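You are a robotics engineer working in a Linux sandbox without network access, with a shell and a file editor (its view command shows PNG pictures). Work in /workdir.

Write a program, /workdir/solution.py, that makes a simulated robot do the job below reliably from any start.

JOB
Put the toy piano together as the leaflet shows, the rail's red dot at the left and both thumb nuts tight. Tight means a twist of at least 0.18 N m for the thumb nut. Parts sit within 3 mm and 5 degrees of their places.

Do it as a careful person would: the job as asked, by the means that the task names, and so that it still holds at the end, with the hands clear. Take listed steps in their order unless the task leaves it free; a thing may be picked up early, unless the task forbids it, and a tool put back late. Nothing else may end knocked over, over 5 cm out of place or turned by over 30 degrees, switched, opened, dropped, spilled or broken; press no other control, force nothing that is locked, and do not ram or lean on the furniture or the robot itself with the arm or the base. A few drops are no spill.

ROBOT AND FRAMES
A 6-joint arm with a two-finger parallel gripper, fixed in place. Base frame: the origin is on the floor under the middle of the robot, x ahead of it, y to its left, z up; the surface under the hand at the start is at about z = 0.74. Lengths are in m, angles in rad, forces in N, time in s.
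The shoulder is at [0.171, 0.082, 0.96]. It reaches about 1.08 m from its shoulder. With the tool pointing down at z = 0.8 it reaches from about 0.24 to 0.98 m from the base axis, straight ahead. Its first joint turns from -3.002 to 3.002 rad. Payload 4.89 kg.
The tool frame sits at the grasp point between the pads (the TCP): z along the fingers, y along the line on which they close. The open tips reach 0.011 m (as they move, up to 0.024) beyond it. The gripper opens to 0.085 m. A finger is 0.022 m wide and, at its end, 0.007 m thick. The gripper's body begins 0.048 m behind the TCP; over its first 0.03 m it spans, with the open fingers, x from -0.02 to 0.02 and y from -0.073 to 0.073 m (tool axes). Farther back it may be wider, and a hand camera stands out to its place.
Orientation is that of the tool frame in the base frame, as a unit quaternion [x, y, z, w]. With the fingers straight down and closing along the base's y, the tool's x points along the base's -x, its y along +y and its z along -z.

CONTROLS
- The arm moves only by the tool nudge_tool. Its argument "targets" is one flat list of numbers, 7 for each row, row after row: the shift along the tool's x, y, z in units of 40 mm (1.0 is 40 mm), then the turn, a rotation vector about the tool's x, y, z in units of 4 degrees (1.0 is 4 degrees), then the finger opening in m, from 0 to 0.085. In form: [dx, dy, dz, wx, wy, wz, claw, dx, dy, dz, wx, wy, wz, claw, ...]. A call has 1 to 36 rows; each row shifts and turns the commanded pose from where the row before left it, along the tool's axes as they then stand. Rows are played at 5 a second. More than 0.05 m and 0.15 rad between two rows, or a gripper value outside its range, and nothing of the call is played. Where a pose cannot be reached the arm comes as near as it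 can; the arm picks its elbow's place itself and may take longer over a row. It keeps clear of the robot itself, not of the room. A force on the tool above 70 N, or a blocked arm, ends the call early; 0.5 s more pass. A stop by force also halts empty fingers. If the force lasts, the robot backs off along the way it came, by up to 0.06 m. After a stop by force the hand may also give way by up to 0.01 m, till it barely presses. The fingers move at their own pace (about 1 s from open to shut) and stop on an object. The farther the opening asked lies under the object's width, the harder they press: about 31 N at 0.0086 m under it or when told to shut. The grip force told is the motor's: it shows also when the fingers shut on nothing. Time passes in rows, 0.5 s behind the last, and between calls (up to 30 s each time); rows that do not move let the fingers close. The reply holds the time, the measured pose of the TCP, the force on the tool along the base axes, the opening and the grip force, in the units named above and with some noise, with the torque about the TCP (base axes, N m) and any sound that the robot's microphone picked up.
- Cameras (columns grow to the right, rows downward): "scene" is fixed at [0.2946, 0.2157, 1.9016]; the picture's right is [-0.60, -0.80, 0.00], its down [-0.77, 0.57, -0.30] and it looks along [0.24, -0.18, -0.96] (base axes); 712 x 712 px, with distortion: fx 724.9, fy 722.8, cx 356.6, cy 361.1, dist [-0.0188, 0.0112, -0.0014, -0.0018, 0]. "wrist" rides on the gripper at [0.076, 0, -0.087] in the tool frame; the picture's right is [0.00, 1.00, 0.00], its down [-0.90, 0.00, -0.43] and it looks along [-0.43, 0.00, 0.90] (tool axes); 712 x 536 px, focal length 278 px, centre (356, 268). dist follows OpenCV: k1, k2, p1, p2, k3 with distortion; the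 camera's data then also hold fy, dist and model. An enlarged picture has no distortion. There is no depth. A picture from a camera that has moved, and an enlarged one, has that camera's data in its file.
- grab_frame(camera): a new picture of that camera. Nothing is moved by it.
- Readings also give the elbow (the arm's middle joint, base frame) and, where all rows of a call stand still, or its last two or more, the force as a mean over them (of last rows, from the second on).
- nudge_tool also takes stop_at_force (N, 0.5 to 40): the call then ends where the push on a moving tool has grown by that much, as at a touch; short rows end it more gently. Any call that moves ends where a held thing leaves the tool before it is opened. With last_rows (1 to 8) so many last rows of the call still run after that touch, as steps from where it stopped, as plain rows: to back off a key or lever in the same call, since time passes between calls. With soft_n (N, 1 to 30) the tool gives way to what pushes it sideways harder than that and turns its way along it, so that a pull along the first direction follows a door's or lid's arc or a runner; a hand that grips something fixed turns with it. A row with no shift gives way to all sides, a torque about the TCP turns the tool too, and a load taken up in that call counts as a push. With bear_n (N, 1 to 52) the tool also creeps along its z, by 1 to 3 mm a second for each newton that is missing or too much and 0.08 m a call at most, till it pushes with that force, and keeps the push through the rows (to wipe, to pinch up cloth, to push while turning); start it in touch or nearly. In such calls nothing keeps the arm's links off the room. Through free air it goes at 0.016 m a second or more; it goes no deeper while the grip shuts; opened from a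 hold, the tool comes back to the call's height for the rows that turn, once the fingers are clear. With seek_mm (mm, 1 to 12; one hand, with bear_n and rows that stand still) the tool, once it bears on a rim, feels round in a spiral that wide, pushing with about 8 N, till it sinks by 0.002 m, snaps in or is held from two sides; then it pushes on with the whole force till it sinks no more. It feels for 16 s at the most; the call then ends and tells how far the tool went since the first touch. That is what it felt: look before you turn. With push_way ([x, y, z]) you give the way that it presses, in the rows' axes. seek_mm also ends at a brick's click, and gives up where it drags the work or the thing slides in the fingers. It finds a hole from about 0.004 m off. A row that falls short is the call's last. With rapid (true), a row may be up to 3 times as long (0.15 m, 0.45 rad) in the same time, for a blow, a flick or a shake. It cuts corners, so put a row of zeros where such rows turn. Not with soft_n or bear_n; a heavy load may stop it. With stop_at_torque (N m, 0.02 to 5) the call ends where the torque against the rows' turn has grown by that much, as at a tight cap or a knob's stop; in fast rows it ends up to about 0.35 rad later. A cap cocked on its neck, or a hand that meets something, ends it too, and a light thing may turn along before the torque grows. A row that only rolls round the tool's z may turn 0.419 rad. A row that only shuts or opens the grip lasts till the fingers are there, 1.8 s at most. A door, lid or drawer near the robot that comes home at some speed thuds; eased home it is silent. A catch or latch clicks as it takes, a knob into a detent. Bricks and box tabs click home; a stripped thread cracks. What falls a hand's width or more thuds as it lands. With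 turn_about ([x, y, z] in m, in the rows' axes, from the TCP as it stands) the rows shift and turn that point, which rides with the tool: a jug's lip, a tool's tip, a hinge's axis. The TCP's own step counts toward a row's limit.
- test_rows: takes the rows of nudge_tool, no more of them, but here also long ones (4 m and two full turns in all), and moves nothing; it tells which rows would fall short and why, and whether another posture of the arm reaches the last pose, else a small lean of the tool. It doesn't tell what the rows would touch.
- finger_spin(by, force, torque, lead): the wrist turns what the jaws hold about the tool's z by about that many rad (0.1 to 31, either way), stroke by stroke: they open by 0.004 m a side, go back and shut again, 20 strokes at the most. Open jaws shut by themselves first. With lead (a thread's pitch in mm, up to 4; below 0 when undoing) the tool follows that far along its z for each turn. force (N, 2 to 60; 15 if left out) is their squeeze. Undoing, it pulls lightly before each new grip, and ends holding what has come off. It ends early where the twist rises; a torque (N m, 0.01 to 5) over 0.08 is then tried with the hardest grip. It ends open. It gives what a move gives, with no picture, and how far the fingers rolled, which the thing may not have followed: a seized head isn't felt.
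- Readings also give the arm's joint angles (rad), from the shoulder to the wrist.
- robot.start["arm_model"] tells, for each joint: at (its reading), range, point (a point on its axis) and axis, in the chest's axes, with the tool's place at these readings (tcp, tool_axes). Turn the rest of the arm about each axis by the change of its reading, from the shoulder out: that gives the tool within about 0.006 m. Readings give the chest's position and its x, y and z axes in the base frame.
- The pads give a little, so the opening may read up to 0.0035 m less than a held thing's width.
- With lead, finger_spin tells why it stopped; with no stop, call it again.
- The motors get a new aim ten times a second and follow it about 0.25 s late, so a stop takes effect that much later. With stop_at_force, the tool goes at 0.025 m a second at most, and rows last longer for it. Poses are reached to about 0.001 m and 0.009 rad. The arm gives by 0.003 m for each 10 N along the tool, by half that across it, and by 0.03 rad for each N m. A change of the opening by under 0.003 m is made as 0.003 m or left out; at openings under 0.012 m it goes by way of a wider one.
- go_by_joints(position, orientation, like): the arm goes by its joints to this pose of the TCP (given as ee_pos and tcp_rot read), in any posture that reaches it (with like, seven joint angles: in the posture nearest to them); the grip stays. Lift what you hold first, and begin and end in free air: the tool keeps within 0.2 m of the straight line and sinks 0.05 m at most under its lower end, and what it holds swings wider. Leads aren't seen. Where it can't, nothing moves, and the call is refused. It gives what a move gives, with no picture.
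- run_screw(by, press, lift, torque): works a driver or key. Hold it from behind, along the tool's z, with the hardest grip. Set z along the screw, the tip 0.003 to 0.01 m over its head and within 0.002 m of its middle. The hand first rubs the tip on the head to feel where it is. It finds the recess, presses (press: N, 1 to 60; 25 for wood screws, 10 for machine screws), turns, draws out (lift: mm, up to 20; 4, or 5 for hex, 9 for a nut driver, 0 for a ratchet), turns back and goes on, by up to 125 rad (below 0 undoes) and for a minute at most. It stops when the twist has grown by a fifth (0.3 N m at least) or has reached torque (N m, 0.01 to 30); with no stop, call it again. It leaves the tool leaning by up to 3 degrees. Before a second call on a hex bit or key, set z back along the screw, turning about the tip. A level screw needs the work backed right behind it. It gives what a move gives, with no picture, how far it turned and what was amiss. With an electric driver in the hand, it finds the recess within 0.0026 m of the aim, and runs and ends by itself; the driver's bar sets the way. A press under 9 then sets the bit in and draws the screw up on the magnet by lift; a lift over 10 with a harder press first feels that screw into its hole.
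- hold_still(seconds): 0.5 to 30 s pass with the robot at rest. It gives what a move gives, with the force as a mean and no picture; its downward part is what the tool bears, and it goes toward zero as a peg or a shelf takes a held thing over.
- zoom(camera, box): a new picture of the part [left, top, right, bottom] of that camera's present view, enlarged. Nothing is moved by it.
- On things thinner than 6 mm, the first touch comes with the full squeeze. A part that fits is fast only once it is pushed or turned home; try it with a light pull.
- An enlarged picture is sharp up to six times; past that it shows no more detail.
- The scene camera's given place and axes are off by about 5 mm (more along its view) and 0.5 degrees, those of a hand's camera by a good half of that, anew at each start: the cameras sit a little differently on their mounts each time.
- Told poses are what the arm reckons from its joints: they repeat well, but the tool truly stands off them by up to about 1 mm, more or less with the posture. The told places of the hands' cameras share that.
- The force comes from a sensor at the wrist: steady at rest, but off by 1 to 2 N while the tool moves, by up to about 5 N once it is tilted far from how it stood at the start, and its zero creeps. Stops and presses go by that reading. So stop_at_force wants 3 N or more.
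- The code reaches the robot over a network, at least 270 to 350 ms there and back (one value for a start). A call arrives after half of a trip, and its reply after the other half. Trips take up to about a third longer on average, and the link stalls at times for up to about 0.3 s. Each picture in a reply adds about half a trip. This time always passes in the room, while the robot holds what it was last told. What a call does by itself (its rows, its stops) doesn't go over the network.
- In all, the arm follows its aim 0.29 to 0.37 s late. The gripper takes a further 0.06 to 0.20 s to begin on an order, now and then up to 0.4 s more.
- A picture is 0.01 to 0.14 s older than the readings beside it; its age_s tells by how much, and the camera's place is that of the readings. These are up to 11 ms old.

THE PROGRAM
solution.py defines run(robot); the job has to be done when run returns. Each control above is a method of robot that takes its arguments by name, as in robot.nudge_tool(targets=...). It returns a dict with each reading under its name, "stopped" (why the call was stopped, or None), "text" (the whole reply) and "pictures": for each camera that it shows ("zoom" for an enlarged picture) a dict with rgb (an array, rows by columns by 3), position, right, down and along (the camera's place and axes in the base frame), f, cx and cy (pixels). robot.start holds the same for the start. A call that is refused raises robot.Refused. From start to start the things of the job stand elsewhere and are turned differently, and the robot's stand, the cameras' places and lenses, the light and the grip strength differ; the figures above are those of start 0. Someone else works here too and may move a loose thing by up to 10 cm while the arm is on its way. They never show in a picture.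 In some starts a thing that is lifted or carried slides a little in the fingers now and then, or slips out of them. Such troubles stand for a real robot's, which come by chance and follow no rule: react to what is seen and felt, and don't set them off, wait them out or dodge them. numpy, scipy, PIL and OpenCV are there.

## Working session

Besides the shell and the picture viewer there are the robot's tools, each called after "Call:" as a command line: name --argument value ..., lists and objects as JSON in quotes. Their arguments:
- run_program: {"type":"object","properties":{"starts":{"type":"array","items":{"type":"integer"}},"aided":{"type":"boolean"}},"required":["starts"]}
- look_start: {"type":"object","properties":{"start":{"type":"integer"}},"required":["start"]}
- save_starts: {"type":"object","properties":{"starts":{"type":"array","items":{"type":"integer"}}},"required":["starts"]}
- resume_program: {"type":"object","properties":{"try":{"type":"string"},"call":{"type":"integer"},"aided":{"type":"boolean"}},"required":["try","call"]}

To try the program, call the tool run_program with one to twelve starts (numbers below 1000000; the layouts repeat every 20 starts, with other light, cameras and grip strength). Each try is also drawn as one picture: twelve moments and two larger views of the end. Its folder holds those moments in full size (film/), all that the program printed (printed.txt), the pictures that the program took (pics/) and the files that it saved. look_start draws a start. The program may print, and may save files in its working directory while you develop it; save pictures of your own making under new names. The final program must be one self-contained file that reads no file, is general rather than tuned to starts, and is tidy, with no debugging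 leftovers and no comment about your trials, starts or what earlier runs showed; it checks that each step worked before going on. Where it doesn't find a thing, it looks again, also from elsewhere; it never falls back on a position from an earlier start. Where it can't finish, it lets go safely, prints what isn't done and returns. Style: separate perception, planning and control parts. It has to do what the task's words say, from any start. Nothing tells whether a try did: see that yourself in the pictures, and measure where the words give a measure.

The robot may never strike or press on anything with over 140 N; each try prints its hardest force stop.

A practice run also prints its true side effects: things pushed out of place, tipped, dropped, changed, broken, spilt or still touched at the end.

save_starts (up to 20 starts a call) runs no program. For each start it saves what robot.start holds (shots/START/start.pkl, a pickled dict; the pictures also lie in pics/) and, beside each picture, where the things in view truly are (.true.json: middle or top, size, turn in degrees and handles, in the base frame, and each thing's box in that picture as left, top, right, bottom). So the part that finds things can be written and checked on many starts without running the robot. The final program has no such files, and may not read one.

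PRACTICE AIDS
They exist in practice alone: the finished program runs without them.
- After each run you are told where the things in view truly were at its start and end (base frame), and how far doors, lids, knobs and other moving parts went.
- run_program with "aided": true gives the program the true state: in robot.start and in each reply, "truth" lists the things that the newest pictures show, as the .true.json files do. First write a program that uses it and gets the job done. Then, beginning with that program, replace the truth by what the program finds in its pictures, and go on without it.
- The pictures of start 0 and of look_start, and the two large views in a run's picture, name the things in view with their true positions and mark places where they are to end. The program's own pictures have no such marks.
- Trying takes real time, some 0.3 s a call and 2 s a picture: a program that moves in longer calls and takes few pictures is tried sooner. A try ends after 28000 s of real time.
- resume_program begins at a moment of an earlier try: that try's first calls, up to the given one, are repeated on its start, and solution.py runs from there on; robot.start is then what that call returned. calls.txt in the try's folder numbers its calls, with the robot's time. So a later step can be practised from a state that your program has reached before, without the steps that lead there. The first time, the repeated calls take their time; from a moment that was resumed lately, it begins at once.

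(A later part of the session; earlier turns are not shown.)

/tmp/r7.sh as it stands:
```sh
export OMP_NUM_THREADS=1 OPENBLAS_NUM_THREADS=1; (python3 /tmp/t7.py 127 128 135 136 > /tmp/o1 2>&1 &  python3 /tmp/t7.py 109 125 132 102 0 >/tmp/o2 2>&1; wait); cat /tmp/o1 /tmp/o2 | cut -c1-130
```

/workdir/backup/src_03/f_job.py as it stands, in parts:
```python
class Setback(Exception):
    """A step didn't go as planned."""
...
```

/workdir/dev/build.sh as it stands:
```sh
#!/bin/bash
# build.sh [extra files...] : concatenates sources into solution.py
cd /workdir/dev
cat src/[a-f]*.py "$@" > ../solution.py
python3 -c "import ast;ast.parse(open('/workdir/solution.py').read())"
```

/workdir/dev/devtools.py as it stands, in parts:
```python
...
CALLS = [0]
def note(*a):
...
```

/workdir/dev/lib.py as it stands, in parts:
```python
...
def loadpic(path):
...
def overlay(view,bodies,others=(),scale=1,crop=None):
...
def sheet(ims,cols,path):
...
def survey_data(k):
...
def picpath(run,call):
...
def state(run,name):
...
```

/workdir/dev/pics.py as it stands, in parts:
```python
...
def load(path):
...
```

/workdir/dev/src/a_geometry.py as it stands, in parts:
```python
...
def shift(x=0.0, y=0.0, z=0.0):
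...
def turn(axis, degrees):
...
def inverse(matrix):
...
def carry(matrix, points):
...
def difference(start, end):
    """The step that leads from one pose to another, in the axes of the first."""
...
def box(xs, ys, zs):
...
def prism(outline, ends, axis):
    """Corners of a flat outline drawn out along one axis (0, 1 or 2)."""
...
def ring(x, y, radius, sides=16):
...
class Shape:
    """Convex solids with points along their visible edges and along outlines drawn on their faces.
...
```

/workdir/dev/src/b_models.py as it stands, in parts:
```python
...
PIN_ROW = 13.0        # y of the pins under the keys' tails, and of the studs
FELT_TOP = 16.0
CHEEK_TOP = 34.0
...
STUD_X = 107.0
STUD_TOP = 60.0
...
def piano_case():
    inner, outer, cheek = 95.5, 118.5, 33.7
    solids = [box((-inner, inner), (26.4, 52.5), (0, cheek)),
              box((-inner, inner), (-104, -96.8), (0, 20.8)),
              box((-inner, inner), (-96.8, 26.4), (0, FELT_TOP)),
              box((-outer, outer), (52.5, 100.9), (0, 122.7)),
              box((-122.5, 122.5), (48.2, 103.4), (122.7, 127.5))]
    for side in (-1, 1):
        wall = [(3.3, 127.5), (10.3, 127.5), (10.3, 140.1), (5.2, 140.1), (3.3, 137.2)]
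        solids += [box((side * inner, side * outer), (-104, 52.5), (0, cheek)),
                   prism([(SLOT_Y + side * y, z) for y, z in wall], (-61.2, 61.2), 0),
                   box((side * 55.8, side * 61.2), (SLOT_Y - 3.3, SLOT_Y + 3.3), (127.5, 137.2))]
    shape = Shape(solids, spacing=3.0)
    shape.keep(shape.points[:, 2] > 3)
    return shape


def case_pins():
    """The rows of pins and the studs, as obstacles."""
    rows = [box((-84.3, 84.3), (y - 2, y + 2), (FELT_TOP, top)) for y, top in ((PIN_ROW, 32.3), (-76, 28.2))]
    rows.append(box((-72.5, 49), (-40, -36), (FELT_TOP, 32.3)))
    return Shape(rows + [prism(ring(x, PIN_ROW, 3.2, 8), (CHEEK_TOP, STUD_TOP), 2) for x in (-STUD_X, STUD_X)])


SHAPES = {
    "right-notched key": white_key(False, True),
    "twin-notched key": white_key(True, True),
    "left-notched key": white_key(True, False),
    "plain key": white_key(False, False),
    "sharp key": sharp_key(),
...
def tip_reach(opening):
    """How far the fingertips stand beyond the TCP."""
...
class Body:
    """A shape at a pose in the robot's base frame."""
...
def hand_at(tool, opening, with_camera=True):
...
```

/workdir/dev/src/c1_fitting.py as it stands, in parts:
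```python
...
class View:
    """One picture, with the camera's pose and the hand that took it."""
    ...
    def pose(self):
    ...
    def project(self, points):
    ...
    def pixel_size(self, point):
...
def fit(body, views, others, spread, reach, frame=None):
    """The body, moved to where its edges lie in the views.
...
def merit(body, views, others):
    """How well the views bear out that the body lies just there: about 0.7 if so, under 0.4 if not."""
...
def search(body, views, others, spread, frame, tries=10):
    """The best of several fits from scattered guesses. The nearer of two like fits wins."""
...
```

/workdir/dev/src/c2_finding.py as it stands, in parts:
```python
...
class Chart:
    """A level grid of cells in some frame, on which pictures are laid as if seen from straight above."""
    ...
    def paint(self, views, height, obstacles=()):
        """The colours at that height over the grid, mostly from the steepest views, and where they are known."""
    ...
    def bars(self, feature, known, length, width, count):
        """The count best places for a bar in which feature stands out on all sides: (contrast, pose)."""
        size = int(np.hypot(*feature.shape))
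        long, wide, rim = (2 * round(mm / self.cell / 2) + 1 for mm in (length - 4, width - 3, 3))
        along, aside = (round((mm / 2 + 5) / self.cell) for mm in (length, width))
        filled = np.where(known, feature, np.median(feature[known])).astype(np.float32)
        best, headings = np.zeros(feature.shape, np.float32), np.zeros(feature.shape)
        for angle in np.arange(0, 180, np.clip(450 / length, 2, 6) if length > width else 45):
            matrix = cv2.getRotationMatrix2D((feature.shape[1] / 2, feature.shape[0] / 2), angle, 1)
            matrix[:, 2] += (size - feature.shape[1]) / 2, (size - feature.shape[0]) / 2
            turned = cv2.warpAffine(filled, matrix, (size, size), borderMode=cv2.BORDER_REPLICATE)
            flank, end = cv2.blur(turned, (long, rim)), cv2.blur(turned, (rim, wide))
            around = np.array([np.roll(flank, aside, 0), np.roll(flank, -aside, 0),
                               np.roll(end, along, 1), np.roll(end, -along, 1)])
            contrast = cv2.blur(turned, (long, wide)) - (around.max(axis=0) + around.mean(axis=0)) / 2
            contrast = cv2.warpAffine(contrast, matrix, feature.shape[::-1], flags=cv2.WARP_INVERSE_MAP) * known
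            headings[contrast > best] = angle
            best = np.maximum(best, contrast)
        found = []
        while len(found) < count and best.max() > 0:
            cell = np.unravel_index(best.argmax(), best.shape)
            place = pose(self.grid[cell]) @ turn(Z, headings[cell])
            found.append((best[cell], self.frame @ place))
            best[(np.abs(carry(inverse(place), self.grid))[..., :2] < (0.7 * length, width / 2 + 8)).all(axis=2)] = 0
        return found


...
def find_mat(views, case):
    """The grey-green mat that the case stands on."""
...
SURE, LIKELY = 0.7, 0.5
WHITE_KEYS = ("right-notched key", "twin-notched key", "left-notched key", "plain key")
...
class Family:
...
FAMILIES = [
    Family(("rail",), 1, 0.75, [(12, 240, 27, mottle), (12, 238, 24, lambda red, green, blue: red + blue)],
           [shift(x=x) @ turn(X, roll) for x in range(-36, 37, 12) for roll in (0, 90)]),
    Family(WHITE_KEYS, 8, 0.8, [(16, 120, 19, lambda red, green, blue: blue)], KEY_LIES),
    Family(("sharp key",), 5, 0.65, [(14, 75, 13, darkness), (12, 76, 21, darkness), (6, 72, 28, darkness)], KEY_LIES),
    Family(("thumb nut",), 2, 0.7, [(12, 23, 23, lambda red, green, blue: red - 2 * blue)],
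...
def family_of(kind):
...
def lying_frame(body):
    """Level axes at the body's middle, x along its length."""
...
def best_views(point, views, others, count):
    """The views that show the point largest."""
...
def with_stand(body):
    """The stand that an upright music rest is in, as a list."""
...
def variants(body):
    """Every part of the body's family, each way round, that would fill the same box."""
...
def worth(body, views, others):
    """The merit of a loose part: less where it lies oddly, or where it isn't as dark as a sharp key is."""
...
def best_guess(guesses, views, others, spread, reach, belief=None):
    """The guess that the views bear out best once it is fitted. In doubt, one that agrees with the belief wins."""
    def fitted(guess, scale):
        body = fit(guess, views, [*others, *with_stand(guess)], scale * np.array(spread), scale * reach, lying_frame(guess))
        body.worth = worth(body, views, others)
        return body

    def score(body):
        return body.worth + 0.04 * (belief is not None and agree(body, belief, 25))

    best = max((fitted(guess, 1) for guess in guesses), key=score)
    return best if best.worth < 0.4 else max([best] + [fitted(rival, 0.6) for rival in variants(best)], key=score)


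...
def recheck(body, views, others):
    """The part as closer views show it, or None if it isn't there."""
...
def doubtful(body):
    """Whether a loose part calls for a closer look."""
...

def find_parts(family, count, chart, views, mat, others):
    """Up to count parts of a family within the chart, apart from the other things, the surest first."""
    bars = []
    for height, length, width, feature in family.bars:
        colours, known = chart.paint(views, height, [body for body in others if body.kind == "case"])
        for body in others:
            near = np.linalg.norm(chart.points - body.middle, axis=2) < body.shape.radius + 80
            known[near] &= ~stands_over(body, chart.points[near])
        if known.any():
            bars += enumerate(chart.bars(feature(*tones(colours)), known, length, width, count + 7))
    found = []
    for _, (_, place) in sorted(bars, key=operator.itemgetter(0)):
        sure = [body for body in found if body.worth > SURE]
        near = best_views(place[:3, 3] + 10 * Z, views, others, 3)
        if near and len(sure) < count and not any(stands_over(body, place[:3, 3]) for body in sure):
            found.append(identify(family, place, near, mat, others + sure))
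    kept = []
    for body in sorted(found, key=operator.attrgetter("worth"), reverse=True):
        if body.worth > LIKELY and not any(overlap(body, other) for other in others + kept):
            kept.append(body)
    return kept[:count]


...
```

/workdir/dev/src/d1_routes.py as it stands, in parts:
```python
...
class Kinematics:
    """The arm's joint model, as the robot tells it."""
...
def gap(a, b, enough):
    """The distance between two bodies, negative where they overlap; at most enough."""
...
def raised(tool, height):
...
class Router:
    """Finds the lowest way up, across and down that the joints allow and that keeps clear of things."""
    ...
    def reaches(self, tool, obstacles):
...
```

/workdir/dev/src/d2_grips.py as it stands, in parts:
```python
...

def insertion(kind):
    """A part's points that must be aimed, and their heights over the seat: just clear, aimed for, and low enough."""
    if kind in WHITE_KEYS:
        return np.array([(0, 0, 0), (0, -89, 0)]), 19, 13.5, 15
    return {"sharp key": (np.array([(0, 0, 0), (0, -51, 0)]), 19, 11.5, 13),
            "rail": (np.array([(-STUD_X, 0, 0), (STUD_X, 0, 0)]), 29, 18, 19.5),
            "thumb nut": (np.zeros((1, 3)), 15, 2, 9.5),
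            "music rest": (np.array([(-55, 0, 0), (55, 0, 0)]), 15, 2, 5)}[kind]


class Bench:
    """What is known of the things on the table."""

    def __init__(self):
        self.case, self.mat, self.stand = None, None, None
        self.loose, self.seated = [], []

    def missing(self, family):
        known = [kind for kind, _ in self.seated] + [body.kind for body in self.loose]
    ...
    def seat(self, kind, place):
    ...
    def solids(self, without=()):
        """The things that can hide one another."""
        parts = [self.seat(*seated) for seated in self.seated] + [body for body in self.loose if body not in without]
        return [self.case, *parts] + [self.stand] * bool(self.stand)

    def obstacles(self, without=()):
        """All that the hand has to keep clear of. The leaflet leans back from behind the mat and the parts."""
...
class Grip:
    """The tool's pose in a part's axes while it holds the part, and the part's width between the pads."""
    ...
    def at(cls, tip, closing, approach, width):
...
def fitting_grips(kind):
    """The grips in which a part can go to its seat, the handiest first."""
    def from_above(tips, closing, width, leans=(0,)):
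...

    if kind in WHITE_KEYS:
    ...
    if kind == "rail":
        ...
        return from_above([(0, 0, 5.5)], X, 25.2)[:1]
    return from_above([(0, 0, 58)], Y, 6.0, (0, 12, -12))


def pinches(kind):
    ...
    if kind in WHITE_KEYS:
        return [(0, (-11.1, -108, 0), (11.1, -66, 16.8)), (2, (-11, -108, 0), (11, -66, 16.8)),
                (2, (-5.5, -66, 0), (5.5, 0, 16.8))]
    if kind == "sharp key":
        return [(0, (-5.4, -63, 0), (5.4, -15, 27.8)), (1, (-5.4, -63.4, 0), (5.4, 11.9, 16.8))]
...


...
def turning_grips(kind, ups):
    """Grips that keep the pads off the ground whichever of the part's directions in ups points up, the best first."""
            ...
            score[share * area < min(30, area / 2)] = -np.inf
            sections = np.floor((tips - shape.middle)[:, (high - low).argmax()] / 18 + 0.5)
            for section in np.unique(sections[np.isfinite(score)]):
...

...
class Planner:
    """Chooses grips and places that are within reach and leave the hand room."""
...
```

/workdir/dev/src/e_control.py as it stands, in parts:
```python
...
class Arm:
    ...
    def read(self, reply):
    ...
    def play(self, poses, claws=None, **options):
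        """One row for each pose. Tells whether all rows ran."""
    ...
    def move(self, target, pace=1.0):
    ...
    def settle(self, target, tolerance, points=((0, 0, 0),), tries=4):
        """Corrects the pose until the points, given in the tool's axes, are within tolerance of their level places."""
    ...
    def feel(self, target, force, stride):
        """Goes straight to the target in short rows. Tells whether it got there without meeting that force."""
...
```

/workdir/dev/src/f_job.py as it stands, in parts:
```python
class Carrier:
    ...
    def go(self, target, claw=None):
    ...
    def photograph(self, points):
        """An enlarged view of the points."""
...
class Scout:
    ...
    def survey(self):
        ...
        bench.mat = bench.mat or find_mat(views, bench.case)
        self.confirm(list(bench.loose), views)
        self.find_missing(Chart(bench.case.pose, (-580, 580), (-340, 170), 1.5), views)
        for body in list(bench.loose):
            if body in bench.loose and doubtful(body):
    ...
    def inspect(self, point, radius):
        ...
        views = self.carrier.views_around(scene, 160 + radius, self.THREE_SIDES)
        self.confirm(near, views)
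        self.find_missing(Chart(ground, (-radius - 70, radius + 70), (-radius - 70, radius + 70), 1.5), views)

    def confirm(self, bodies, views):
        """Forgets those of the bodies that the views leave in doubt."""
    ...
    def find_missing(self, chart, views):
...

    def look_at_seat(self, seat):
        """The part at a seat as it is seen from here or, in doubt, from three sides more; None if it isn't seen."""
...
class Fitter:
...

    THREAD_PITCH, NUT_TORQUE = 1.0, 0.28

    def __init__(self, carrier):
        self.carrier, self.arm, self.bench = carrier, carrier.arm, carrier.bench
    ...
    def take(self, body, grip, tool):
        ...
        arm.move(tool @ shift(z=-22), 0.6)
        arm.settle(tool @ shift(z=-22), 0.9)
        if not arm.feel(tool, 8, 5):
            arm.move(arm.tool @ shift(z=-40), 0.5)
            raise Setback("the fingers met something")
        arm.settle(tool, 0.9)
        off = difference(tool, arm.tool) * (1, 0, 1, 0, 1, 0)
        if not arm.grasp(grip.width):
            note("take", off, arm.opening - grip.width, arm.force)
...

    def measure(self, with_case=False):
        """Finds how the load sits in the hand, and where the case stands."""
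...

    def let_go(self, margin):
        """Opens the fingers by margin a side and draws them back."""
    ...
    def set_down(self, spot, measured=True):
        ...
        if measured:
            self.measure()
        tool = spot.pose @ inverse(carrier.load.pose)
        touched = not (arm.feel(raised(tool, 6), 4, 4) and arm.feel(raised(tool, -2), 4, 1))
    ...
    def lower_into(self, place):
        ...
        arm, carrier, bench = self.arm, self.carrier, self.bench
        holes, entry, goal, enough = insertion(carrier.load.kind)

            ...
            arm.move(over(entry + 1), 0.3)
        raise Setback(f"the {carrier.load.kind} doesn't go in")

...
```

View /tmp/a.png

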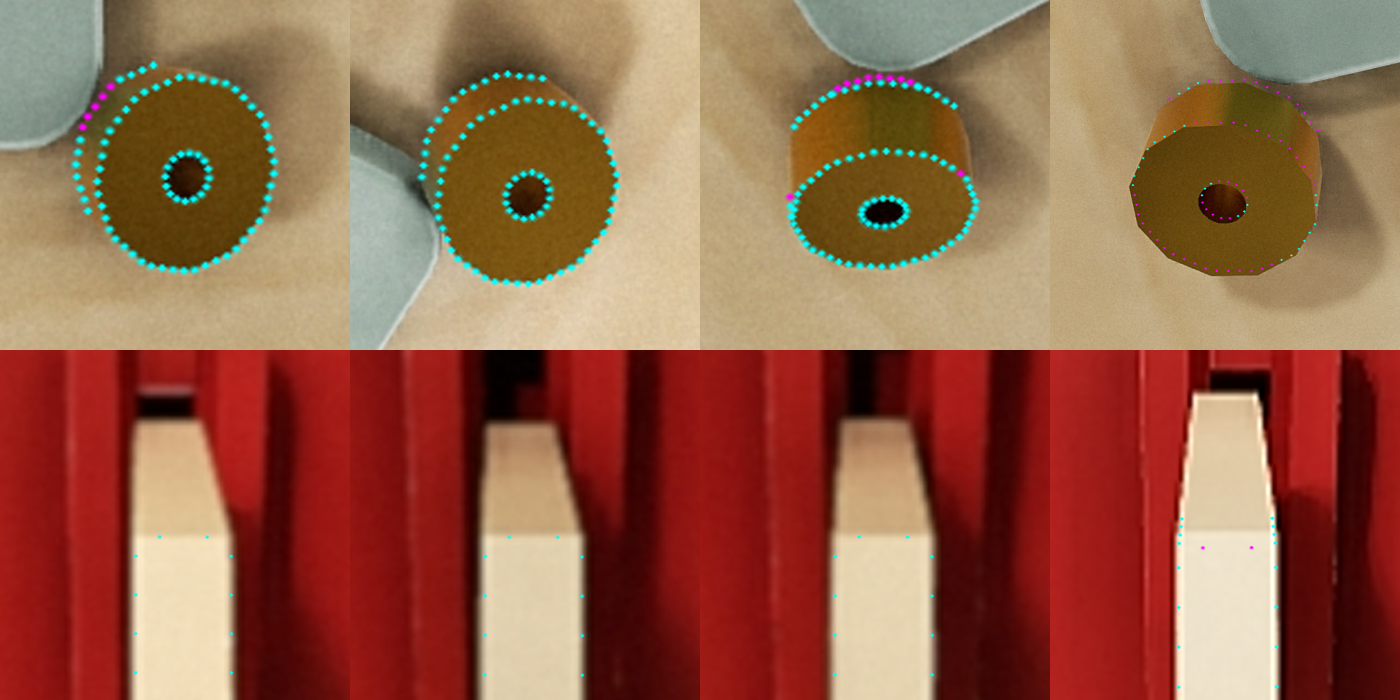

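```bash
cd /workdir; python3 - <<'EOF'
p='/workdir/dev/src/b_models.py'; s=open(p).read()
s=s.replace('''(127.5, 137.2))]
    shape =''','''(127.5, 137.2)),
                   prism(ring(side * STUD_X, PIN_ROW, 3, 12), (cheek, STUD_TOP), 2)]
    shape =''')
s=s.replace('''    """The rows of pins and the studs, as obstacles."""
    rows = [box((-84.3, 84.3), (y - 2, y + 2), (FELT_TOP, top)) for y, top in ((PIN_ROW, 32.3), (-76, 28.2))]
    rows.append(box((-72.5, 49), (-40, -36), (FELT_TOP, 32.3)))
    return Shape(rows + [prism(ring(x, PIN_ROW, 3.2, 8), (CHEEK_TOP, STUD_TOP), 2) for x in (-STUD_X, STUD_X)])
''','''    """The rows of pins, as obstacles."""
    rows = [box((-84.3, 84.3), (y - 2, y + 2), (FELT_TOP, top)) for y, top in ((PIN_ROW, 32.3), (-76, 28.2))]
    return Shape(rows + [box((-72.5, 49), (-40, -36), (FELT_TOP, 32.3))])
''')
open(p,'w').write(s)
p='/workdir/dev/src/d2_grips.py'; s=open(p).read()
s=s.replace('''    return from_above([(0, 0, 58)], Y, 6.0, (0, 12, -12))''','''    return [Grip.at(np.array([-side * 22, 0, 55]), side * Y, carry(turn(Y, side * lean), -Z), 6.0)
            for lean in (0, 12, -12) for side in (1, -1)]''')
open(p,'w').write(s)
EOF
cat > /tmp/t14.py <<'EOF'
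exec(open('/workdir/dev/lib.py').read())
ims=[]
for R,st,c in (('019_start135','1',96),('019_start135','2',429),('019_start109','1',131),('019_start109','2',198),('019_start102','1',99),('019_start135','1',113)):
    b=state(R,st); v=View(loadpic(picpath(R,c)),25,b.lens); h=Body('thumb nut',v.tool@inverse(fitting_grips('thumb nut')[0].tool))
    others=[h,*b.solids()[1:]]
    f=fit(b.case,[v],others,(1.5,1.5,.3,.02,.02,.3),4); side=np.sign(carry(inverse(b.case.pose),h.middle)[0]); s=(side*107,13,60)
    print(c,round(merit(f,[v],others),2),carry(inverse(b.case.pose)@f.pose,s)-s,v.focal)
    u=v.project(carry(f.pose,s)); r=25/v.pixel_size(carry(f.pose,s))
    im=overlay(v,[f],others,scale=3); M=np.array([[175/r/3,0,175-175/r*u[0]],[0,175/r/3,175-175/r*u[1]]]); ims.append(cv2.warpAffine(im,M,(350,350),flags=cv2.INTER_AREA))
    if c==96: big=overlay(v,[f],others)
sheet(ims,3,'/tmp/a.png'); a=np.array(Image.open('/tmp/a.png')); Image.fromarray(np.hstack([a,cv2.resize(big,(930,700))[:,150:780]])).save('/tmp/a.png')
EOF
python3 /tmp/t14.py
```

```text
96 0.18 [-1.48  0.51  0.  ] 489.9
429 0.19 [-0.58  0.    0.04] 490.1
131 0.22 [ 0.34 -0.58 -0.03] 489.9
198 0.22 [-0.04 -0.4   0.02] 486.9
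99 0.19 [1.23 0.85 0.  ] 489.9
113 0.17 [-1.69 -0.26 -0.02] 490.1
```

View /tmp/a.png

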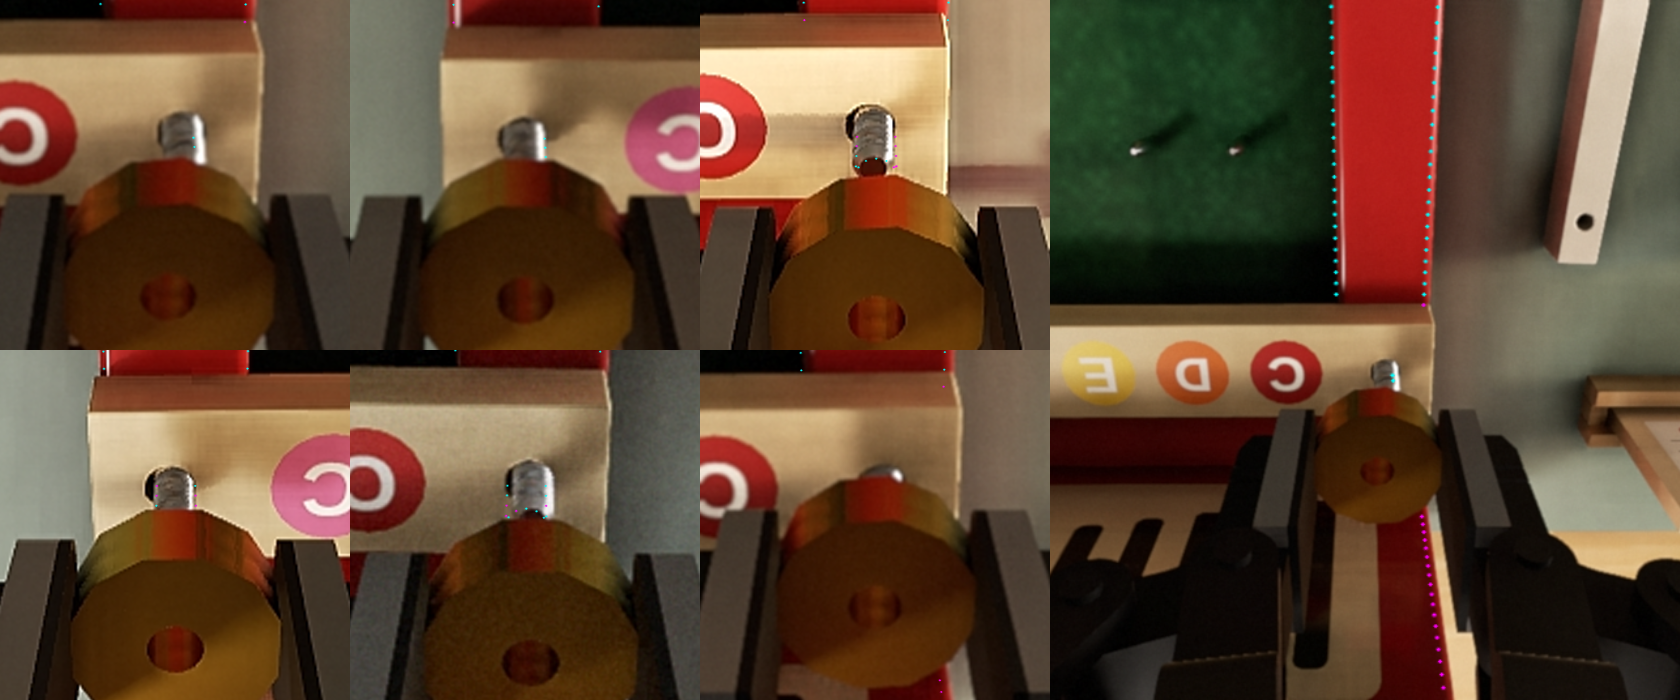

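```bash
cd /workdir; python3 - <<'EOF'
p='/workdir/dev/src/f_job.py'; s=open(p).read()
def rep(a,b,n=1):
    global s
    assert s.count(a)>=1,a
    s=s.replace(a,b)
def between(a,b): return s[s.index(a):s.index(b)]
rep('''        self.confirm(list(bench.loose), views)
        self.find_missing(Chart(bench.case.pose, (-580, 580), (-340, 170), 1.5), views)
''','''        self.update(list(bench.loose), Chart(bench.case.pose, (-580, 580), (-340, 170), 1.5), views)
''')
rep('''        self.confirm(near, views)
        self.find_missing(Chart(ground, (-radius - 70, radius + 70), (-radius - 70, radius + 70), 1.5), views)
''','''        self.update(near, Chart(ground, (-radius - 70, radius + 70), (-radius - 70, radius + 70), 1.5), views)
''')
rep(between('    def confirm(','    def look_at_seat'),'''    def update(self, bodies, chart, views):
        """Checks the known bodies against the views, then searches the chart for the missing and the doubtful."""
        bench, doubts = self.bench, []
        for body in bodies:
            bench.loose.remove(body)
            near = best_views(body.middle, views, bench.solids(), 3)
            seen = recheck(body, near, bench.solids()) if near else body
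            if seen:
                (doubts if doubtful(seen) else bench.loose).append(seen)
        for family in FAMILIES:
            count = bench.missing(family)
            if count > 0:
                others = bench.solids(without=[bench.stand] * ("music rest" in family.kinds))
                believed = [body for body in doubts if body.kind in family.kinds]
                found = find_parts(family, count, chart, views, bench.mat, others, believed)
                bench.loose += found
                note("found", len(found), "of", count, *[(b.kind[:5], b.worth, carry(inverse(bench.case.pose), b.middle).round(), b.pose[2, :3]) for b in found if count < 2 or doubtful(b)])

''')
rep('''        arm.settle(tool @ shift(z=-22), 0.9)
''','''        arm.settle(tool @ shift(z=-22), 0.9)
        views, solids = [carrier.photograph(body.corners)], self.bench.solids()
        still = fit(body, views, solids, (1.5, 1.5, 0.5, 0.5, 0.5, 1), 5)
        note("  still", merit(still, views, solids), difference(body.pose, still.pose))
        if merit(still, views, solids) < 0.4:
            raise Setback(f"the {body.kind} has been moved")
''')
rep(between('    def measure(','    def let_go'),'''    def measure_load(self):
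        """Finds how the load sits in the hand. Gives the view, which shows what is around the load too."""
        carrier = self.carrier
        view = carrier.photograph(np.vstack([carrier.held.corners + offset for offset in box((-25, 25), (-25, 25), (-20, 0))]))
        held, solids = carrier.held, self.bench.solids()
        pads = self.arm.tool @ shift(z=tip_reach(carrier.width) - 3)
        found = search(held, [view], solids, (2.5, 0.5, 1.5, 1.5, 3, 1), pads)
        note("  held", found.worth, difference(pads, found.pose @ inverse(held.pose) @ pads), self.arm.force)
        if found.worth < LIKELY:
            found = search(held, [view], solids, (6, 0.5, 5, 2, 12, 1), pads, 24)
            note("  held again", found.worth, difference(pads, found.pose @ inverse(held.pose) @ pads))
        if found.worth < 0.4:
            raise Setback(f"the {held.kind} isn't seen in the hand")
        carrier.load = Body(held.kind, inverse(self.arm.tool) @ found.pose)
        return view

    def measure_case(self, view):
        """Finds where the case stands now, from the view or, if that shows too little, from higher up."""
        carrier, bench = self.carrier, self.bench
        others = [carrier.held, *bench.solids()[1:]]
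        case = fit(bench.case, [view], others, (1.5, 1.5, 0.3, 0.02, 0.02, 0.3), 4)
        note("  case", merit(case, [view], others), difference(bench.case.pose, case.pose))
        if merit(case, [view], others) < LIKELY:
            self.arm.move(raised(self.arm.tool, 55), 0.5)
            view, others = self.arm.photograph(None, carrier.width), [carrier.held, *bench.solids()[1:]]
            case = search(bench.case, [view], others, (2.5, 2.5, 0.3, 0.02, 0.02, 0.7), pose(bench.case.middle), 6)
            note("  case again", case.worth, difference(bench.case.pose, case.pose))
            if case.worth < 0.35:
                raise Setback("the case isn't where it was")
        bench.case = case

''')
rep("            self.measure()\n","            self.measure_load()\n")
rep(between('        holes, entry, goal, enough','        raise Setback(f"the {carrier.load.kind} doesn'),'''        holes, entry, goal, enough, play = insertion(carrier.load.kind)

        def over(height, aside=(0, 0)):
            return bench.case.pose @ place @ shift(*(play * np.array(aside)), height) @ inverse(carrier.load.pose)

        carrier.go(over(entry + 12))
        for attempt, aside in enumerate(self.AIMS):
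            if attempt % 2 == 0:
                self.measure_case(self.measure_load())
            if arm.tool[2, 3] > over(entry + 5)[2, 3]:
                arm.move(over(entry + 12), 0.5)
                arm.feel(over(entry, aside), 6, 4)
            n = CALLS[0]
            ok = arm.settle(over(entry, aside), 0.5, carry(carrier.load.pose, holes), 8)
            free = arm.feel(over(goal, aside), 5, 2)
            note("  low", ok, CALLS[0] - n, free, carry(inverse(bench.case.pose @ place) @ carrier.held.pose, holes) - holes, arm.force, arm.torque)
            if carry(inverse(bench.case.pose @ place) @ carrier.held.pose, holes)[:, 2].max() < enough:
                return
            arm.move(over(entry + 1, aside), 0.3)
''')
rep('''    THREAD_PITCH, NUT_TORQUE = 1.0, 0.28
''','''    THREAD_PITCH, NUT_TORQUE = 1.0, 0.28
    AIMS = ((0, 0), (0, 0), (0, 0), (1, 0), (-1, 0), (0, 1), (0, -1), (0, 0), (2, 0), (-2, 0), (0, 2), (0, -2))
''')
open(p,'w').write(s)

p='/workdir/dev/src/d2_grips.py'; s=open(p).read()
rep(between('def insertion(','class Bench'),'''def insertion(kind):
    """How a part goes in: the points to aim; their heights when just clear, to go for, and low enough; its play."""
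    if kind in WHITE_KEYS:
        return np.array([(0, 0, 0), (0, -89, 0)]), 19, 13.5, 15, 0.6
    return {"sharp key": (np.array([(0, 0, 0), (0, -51, 0)]), 19, 11.5, 13, 0.5),
            "rail": (np.array([(-STUD_X, 0, 0), (STUD_X, 0, 0)]), 29, 18, 20.5, 0.7),
            "thumb nut": (np.zeros((1, 3)), 15, 2, 9, 0.9),
            "music rest": (np.array([(-55, 0, 0), (55, 0, 0)]), 15, 2, 5, 1.1)}[kind]


''')
rep('''        parts = [self.seat(*seated) for seated in self.seated] + [body for body in self.loose if body not in without]
        return [self.case, *parts] + [self.stand] * bool(self.stand)''','''        things = [self.case, *(self.seat(*seated) for seated in self.seated), *self.loose, self.stand]
        return [thing for thing in things if thing and thing not in without]''')
open(p,'w').write(s)

p='/workdir/dev/src/c2_finding.py'; s=open(p).read()
rep('''    return best if best.worth < 0.4 else max([best] + [fitted(rival, 0.6) for rival in variants(best)], key=score)
''','''    if len(views) > 1 and 0.38 < best.worth < family_of(best.kind).sure:
        best = freely_fitted(best, views, others)
    return best if best.worth < 0.4 else max([best] + [fitted(rival, 0.6) for rival in variants(best)], key=score)


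def freely_fitted(body, views, others):
    """The part leaning any way, if the views bear that out clearly better than the pose it has."""
    frame = lying_frame(body)
    corners = carry(inverse(frame), body.corners)
    arms = [np.linalg.norm(np.cross(corners, axis), axis=1).max() for axis in (X, Y, Z)]
    found = search(body, views, others, np.r_[3, 3, 3, np.degrees(5 / np.array(arms))], frame, 14)
    found.worth = worth(found, views, others)
    return found if found.worth > max(0.62, body.worth + 0.06) else body
''')
rep("def find_parts(family, count, chart, views, mat, others):","def find_parts(family, count, chart, views, mat, others, believed=()):")
rep("    found = []\n    for _, (_, place)","    found = list(believed)\n    for _, (_, place)")
open(p,'w').write(s)
EOF
bash /tmp/r7.sh; for k in 128; do OMP_NUM_THREADS=1 python3 /tmp/t10.py $k; done
```

```text
== 127  0.73 sharp key          [-405. -146.   -3.] up [-1.   -0.   -0.01] sharp pi [ 0.4 -0.4  1. ] 23 90
   0.95 0.92 0.73 0.82 0.87 49 s
== 128  0.72 left-notched key   [  25. -160.    1.] up [ 1.   -0.07 -0.01] right-no [ 0.8 -0.5  0.5] -170 90
  0.68 sharp key          [-481.  -29.   -3.] up [ 1.  0. -0.] sharp pi [0.8 0.7 0.8] 69 90
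   0.80 0.72 0.68 0.79 0.82 66 s
== 135  0.90 right-notched key  [-219.  -66.    9.] up [0. 0. 1.] right-no [ 2.1 -0.3  2.9] 0 0
  0.90 twin-notched key   [-166.  -66.    9.] up [-0.02  0.    1.  ] twin-not [2.6 0.3 2.3] 0 0
  0.89 right-notched key  [219. -64.  10.] up [-0. -0.  1.] right-no [ 2.  -0.2  2.9] 0 0
  0.89 twin-notched key   [325. -77.   9.] up [ 0.01 -0.01  1.  ] twin-not [ 2.6 -0.8  2.6] 0 0
  0.89 left-notched key   [-346. -136.    9.] up [0.02 0.14 0.99] left-not [2.7 0.2 2.4] 0 8
  0.88 twin-notched key   [-272.  -66.    9.] up [-0.02 -0.01  1.  ] twin-not [2.5 0.7 2.9] 0 0
  0.65 sharp key          [ 427. -151.   -3.] up [1.   0.   0.02] sharp pi [ 1.9 -1.   1.8] 91 90
  0.58 thumb nut          [-475.   55.    4.] up [-0.   -1.    0.02]
  0.84 music rest         [-240.   49.   39.] up [-0.  0.  1.] music re [1.9 0.1 2.8] 0 0
   0.85 0.88 0.65 0.58 0.84 69 s
== 136  0.64 plain key          [ -17. -158.    2.] up [-1.    0.07 -0.01] right-no [ 0.3 -0.6  1. ] 6 90
   MISSING sharp key
   0.94 0.64 0.77 0.82 0.88 70 s
== 109   0.89 0.71 0.67 0.70 0.76 82 s
== 125   0.95 0.93 0.79 0.68 0.95 57 s
== 132  0.71 thumb nut          [-468.  111.    2.] up [ 0.27 -0.55  0.79]
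   0.91 0.86 0.70 0.71 0.85 45 s
== 102  0.77 thumb nut          [-469.  109.    2.] up [0.02 0.38 0.92]
   0.94 0.83 0.74 0.77 0.84 43 s
== 0   0.94 0.90 0.80 0.81 0.92 42 s
== 128 17
rail [359.  70.   8.] [0] (np.float64(43.8), np.float64(25.8), array([0. , 0. , 2.6]), array([ 0.,  0., -1.]), (array([ 0., -0.,  1.]), array([ 109., -252.,   -2.]))) 0.2
twin-notched key [-150.  -69.    9.] [0] (34.2, 22.2, array([  0. , -77. ,   6.5]), array([ 0.,  0., -1.]), None) 0.1
right-notched key [-250.   23.    9.] [9, -9] None 1.0
left-notched key [  25. -160.    1.] [0] (np.float64(28.8), np.float64(16.8), array([  0. , -56.4,   8.4]), array([-0.71, -0.71,  0.  ]), (array([-0.,  1., -0.]), array([  -1., -202.,   51.]))) 0.1
sharp key [-481.  -29.   -3.] [0] (85.0, np.float64(75.3), array([  3. , -25.8,  11.3]), array([-0.81,  0.  , -0.59]), (array([-0.,  0.,  1.]), array([-166., -201.,    5.]))) 0.1
```

```bash
cd /workdir; python3 - <<'EOF'
p='/workdir/dev/src/d2_grips.py'; s=open(p).read()
a='''        return [(0, (-11.1, -108, 0), (11.1, -66, 16.8)), (2, (-11, -108, 0), (11, -66, 16.8)),
                (2, (-5.5, -66, 0), (5.5, 0, 16.8))]
'''
b='''        tail = SHAPES[kind].solids[-1].corners
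        left, right = tail[:, 0].min(), tail[:, 0].max()
        return [(0, (-11.1, -108, 0), (11.1, -66, 16.8)), (0, (left, -52, 0), (right, 11.9, 16.8)),
                (2, (-11, -108, 0), (11, -66, 16.8)), (2, (-5.5, -66, 0), (5.5, 0, 16.8))]
'''
assert a in s; s=s.replace(a,b); open(p,'w').write(s)
EOF
OMP_NUM_THREADS=1 python3 /tmp/t10.py 128 | sed 's/np.float64//g; s/array//g' | grep right; cat > /tmp/t15.py <<'EOF'
exec(open('/workdir/dev/lib.py').read())
case,views=survey_data(128)
ch=Chart(case.pose,(-420,-100),(-150,130),0.6); im,_=ch.paint(views,14); Image.fromarray(im[::-1].clip(0,255).astype(np.uint8)).save('/tmp/a.png')
EOF
python3 /tmp/t15.py
```

```text
right-notched key [-250.   23.    9.] [9, -9] None 2.1
```

View /tmp/a.png

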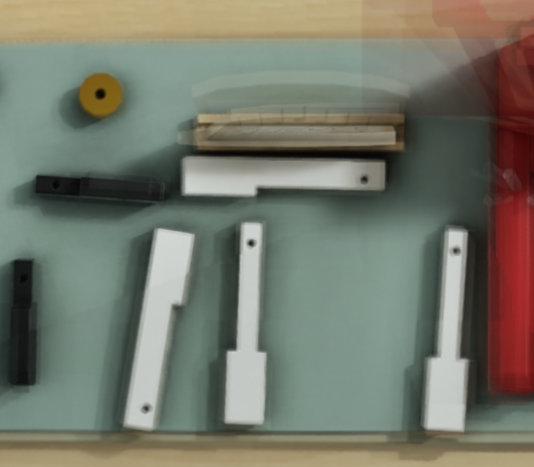

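```bash
cd /workdir; sed -i 's|\[:, (high - low).argmax()\] / 18 + 0.5)|[:, (high - low).argmax()] / 5 + 0.5)|' dev/src/d2_grips.py; for k in 128 136; do OMP_NUM_THREADS=1 python3 /tmp/t10.py $k | sed 's/np.float64//g; s/array//g' ; done
```

```text
== 128 17
rail [359.  70.   8.] [0] ((43.8), (25.8), ([0. , 0. , 2.6]), ([ 0.,  0., -1.]), (([ 0., -0.,  1.]), ([ 109., -252.,   -2.]))) 0.2
twin-notched key [-150.  -69.    9.] [0] (34.2, 22.2, ([  0. , -77. ,   6.5]), ([ 0.,  0., -1.]), None) 0.1
right-notched key [-250.   23.    9.] [9, -9] None 5.8
left-notched key [  25. -160.    1.] [0] ((28.8), (16.8), ([  0. , -56.4,   8.4]), ([-0.71, -0.71,  0.  ]), (([-0.,  1., -0.]), ([  -1., -202.,   51.]))) 0.1
sharp key [-481.  -29.   -3.] [0] (85.0, (75.3), ([  3. , -25.8,  11.3]), ([-0.81,  0.  , -0.59]), (([-0.,  0.,  1.]), ([-166., -201.,    5.]))) 0.1
== 136 16
rail [280.  45.   8.] [0] ((43.8), (25.8), ([0. , 0. , 2.6]), ([ 0.,  0., -1.]), (([-0.,  0.,  1.]), ([ 220., -202.,   -2.]))) 0.2
left-notched key [ -17. -158.    2.] [0] ((24.8), (16.8), ([  0. , -56.4,   8.4]), ([-0.71, -0.71,  0.  ]), (([ 0.,  1., -0.]), ([  -0., -202.,   51.]))) 0.2
```

```bash
cd /workdir; cat > /tmp/t16.py <<'EOF'
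exec(open('/workdir/dev/lib.py').read())
k=128; case,views=survey_data(k); bench=Bench(); bench.case=case; bench.mat=find_mat(views,case)
bench.loose=[Body(*a) for a in pickle.load(open(f'/tmp/bench{k}.pkl','rb'))]; bench.stand=with_stand(bench.loose[-1])[0]
kin=Kinematics(pickle.load(open(f'/workdir/shots/{k%20}/start.pkl','rb'))); pl=Planner(Router(kin),bench)
b=[b for b in bench.loose if abs(carry(inverse(case.pose),b.middle)[1]-23)<5 and 'notch' in b.kind][0]; obs=bench.obstacles(without=[b])
print(carry(inverse(case.pose),b.corners).min(0),carry(inverse(case.pose),bench.stand.corners).min(0))
gs=turning_grips(b.kind,np.array([Z,Z])); print(len(gs)); res=[]
for g in gs:
    tool=b.pose@g.tool; h=hand_at(tool,g.width+8)
    cl={o.kind:round(gap(h,o,5),1) for o in obs if gap(h,o,5)<2}; tip=carry(g.tool,(0,0,tip_reach(g.width)))
    res.append((min([v for k,v in cl.items() if k!='sharp key']+[5]),tip.round(1),g.tool[:3,2],g.tool[1,0]>0,cl,pl.router.reaches(tool,obs)))
for r in sorted(res,key=lambda r:-r[0])[:8]: print(*r)
EOF
python3 /tmp/t16.py | sed 's/np.float64//g'
```

```text
[-310.19   12.16    0.68] [-301.67   39.54    0.65]
690
5 [   0.  -106.8    9.4] [ 0.    0.59 -0.81] True {'sharp key': (-0.9)} True
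5 [   0.  -106.8    9.4] [ 0.    0.59 -0.81] False {'sharp key': (-0.9)} True
5 [   0.  -112.2    7.4] [ 0.    0.45 -0.89] True {'sharp key': (-1.0)} True
5 [   0.  -112.2    7.4] [ 0.    0.45 -0.89] False {'sharp key': (-1.0)} True
5 [   0.  -106.8   10.3] [ 0.    0.71 -0.71] True {'sharp key': (-0.9)} True
5 [   0.  -106.8   10.3] [ 0.    0.71 -0.71] False {'sharp key': (-0.9)} True
1.8 [   0.  -112.2    5.5] [ 0.    0.31 -0.95] True {'sharp key': (-1.0), 'stand': (1.8)} True
1.8 [   0.  -112.2    5.5] [ 0.    0.31 -0.95] False {'sharp key': (-1.0), 'stand': (1.8)} True
```

```bash
cd /workdir; dev/build.sh devtools.py; cp -r dev/src backup/src_04; cat > dev/summ.py <<'EOF'
import sys,glob,re,os
for d in sorted(glob.glob(f'/workdir/runs/{sys.argv[1]}*')):
    if not os.path.exists(d+'/notes.txt'): continue
    L=open(d+'/notes.txt').read().split('\n'); print('##',os.path.basename(d),open(d+'/printed.txt').read().strip().split('\n')[-1][:90])
    step='';tries={};out=[]
    for l in L:
        m=re.match(r'(\d+) == (.*)',l)
        if m: step=m.group(2).replace('white key ','W').replace('sharp key ','S').replace(' thumb nut','').replace('music ',''); tries[step]=0
        if '  low' in l: tries[step]+=1
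        if 'SETBACK' in l or 'SOUND' in l or 'again' in l and 'case again' not in l or 'STOP' in l and 'as much as was asked' not in l and 'torque' not in l and 'left the tool' not in l: out.append(f'   {step}: '+re.sub(' +',' ',l)[:120])
    print('  tries',' '.join(f'{k}:{v}' for k,v in tries.items() if v!=1))
    print('\n'.join(out[:int(sys.argv[2]) if len(sys.argv)>2 else 12]))
EOF
```

```text
(no output)
```

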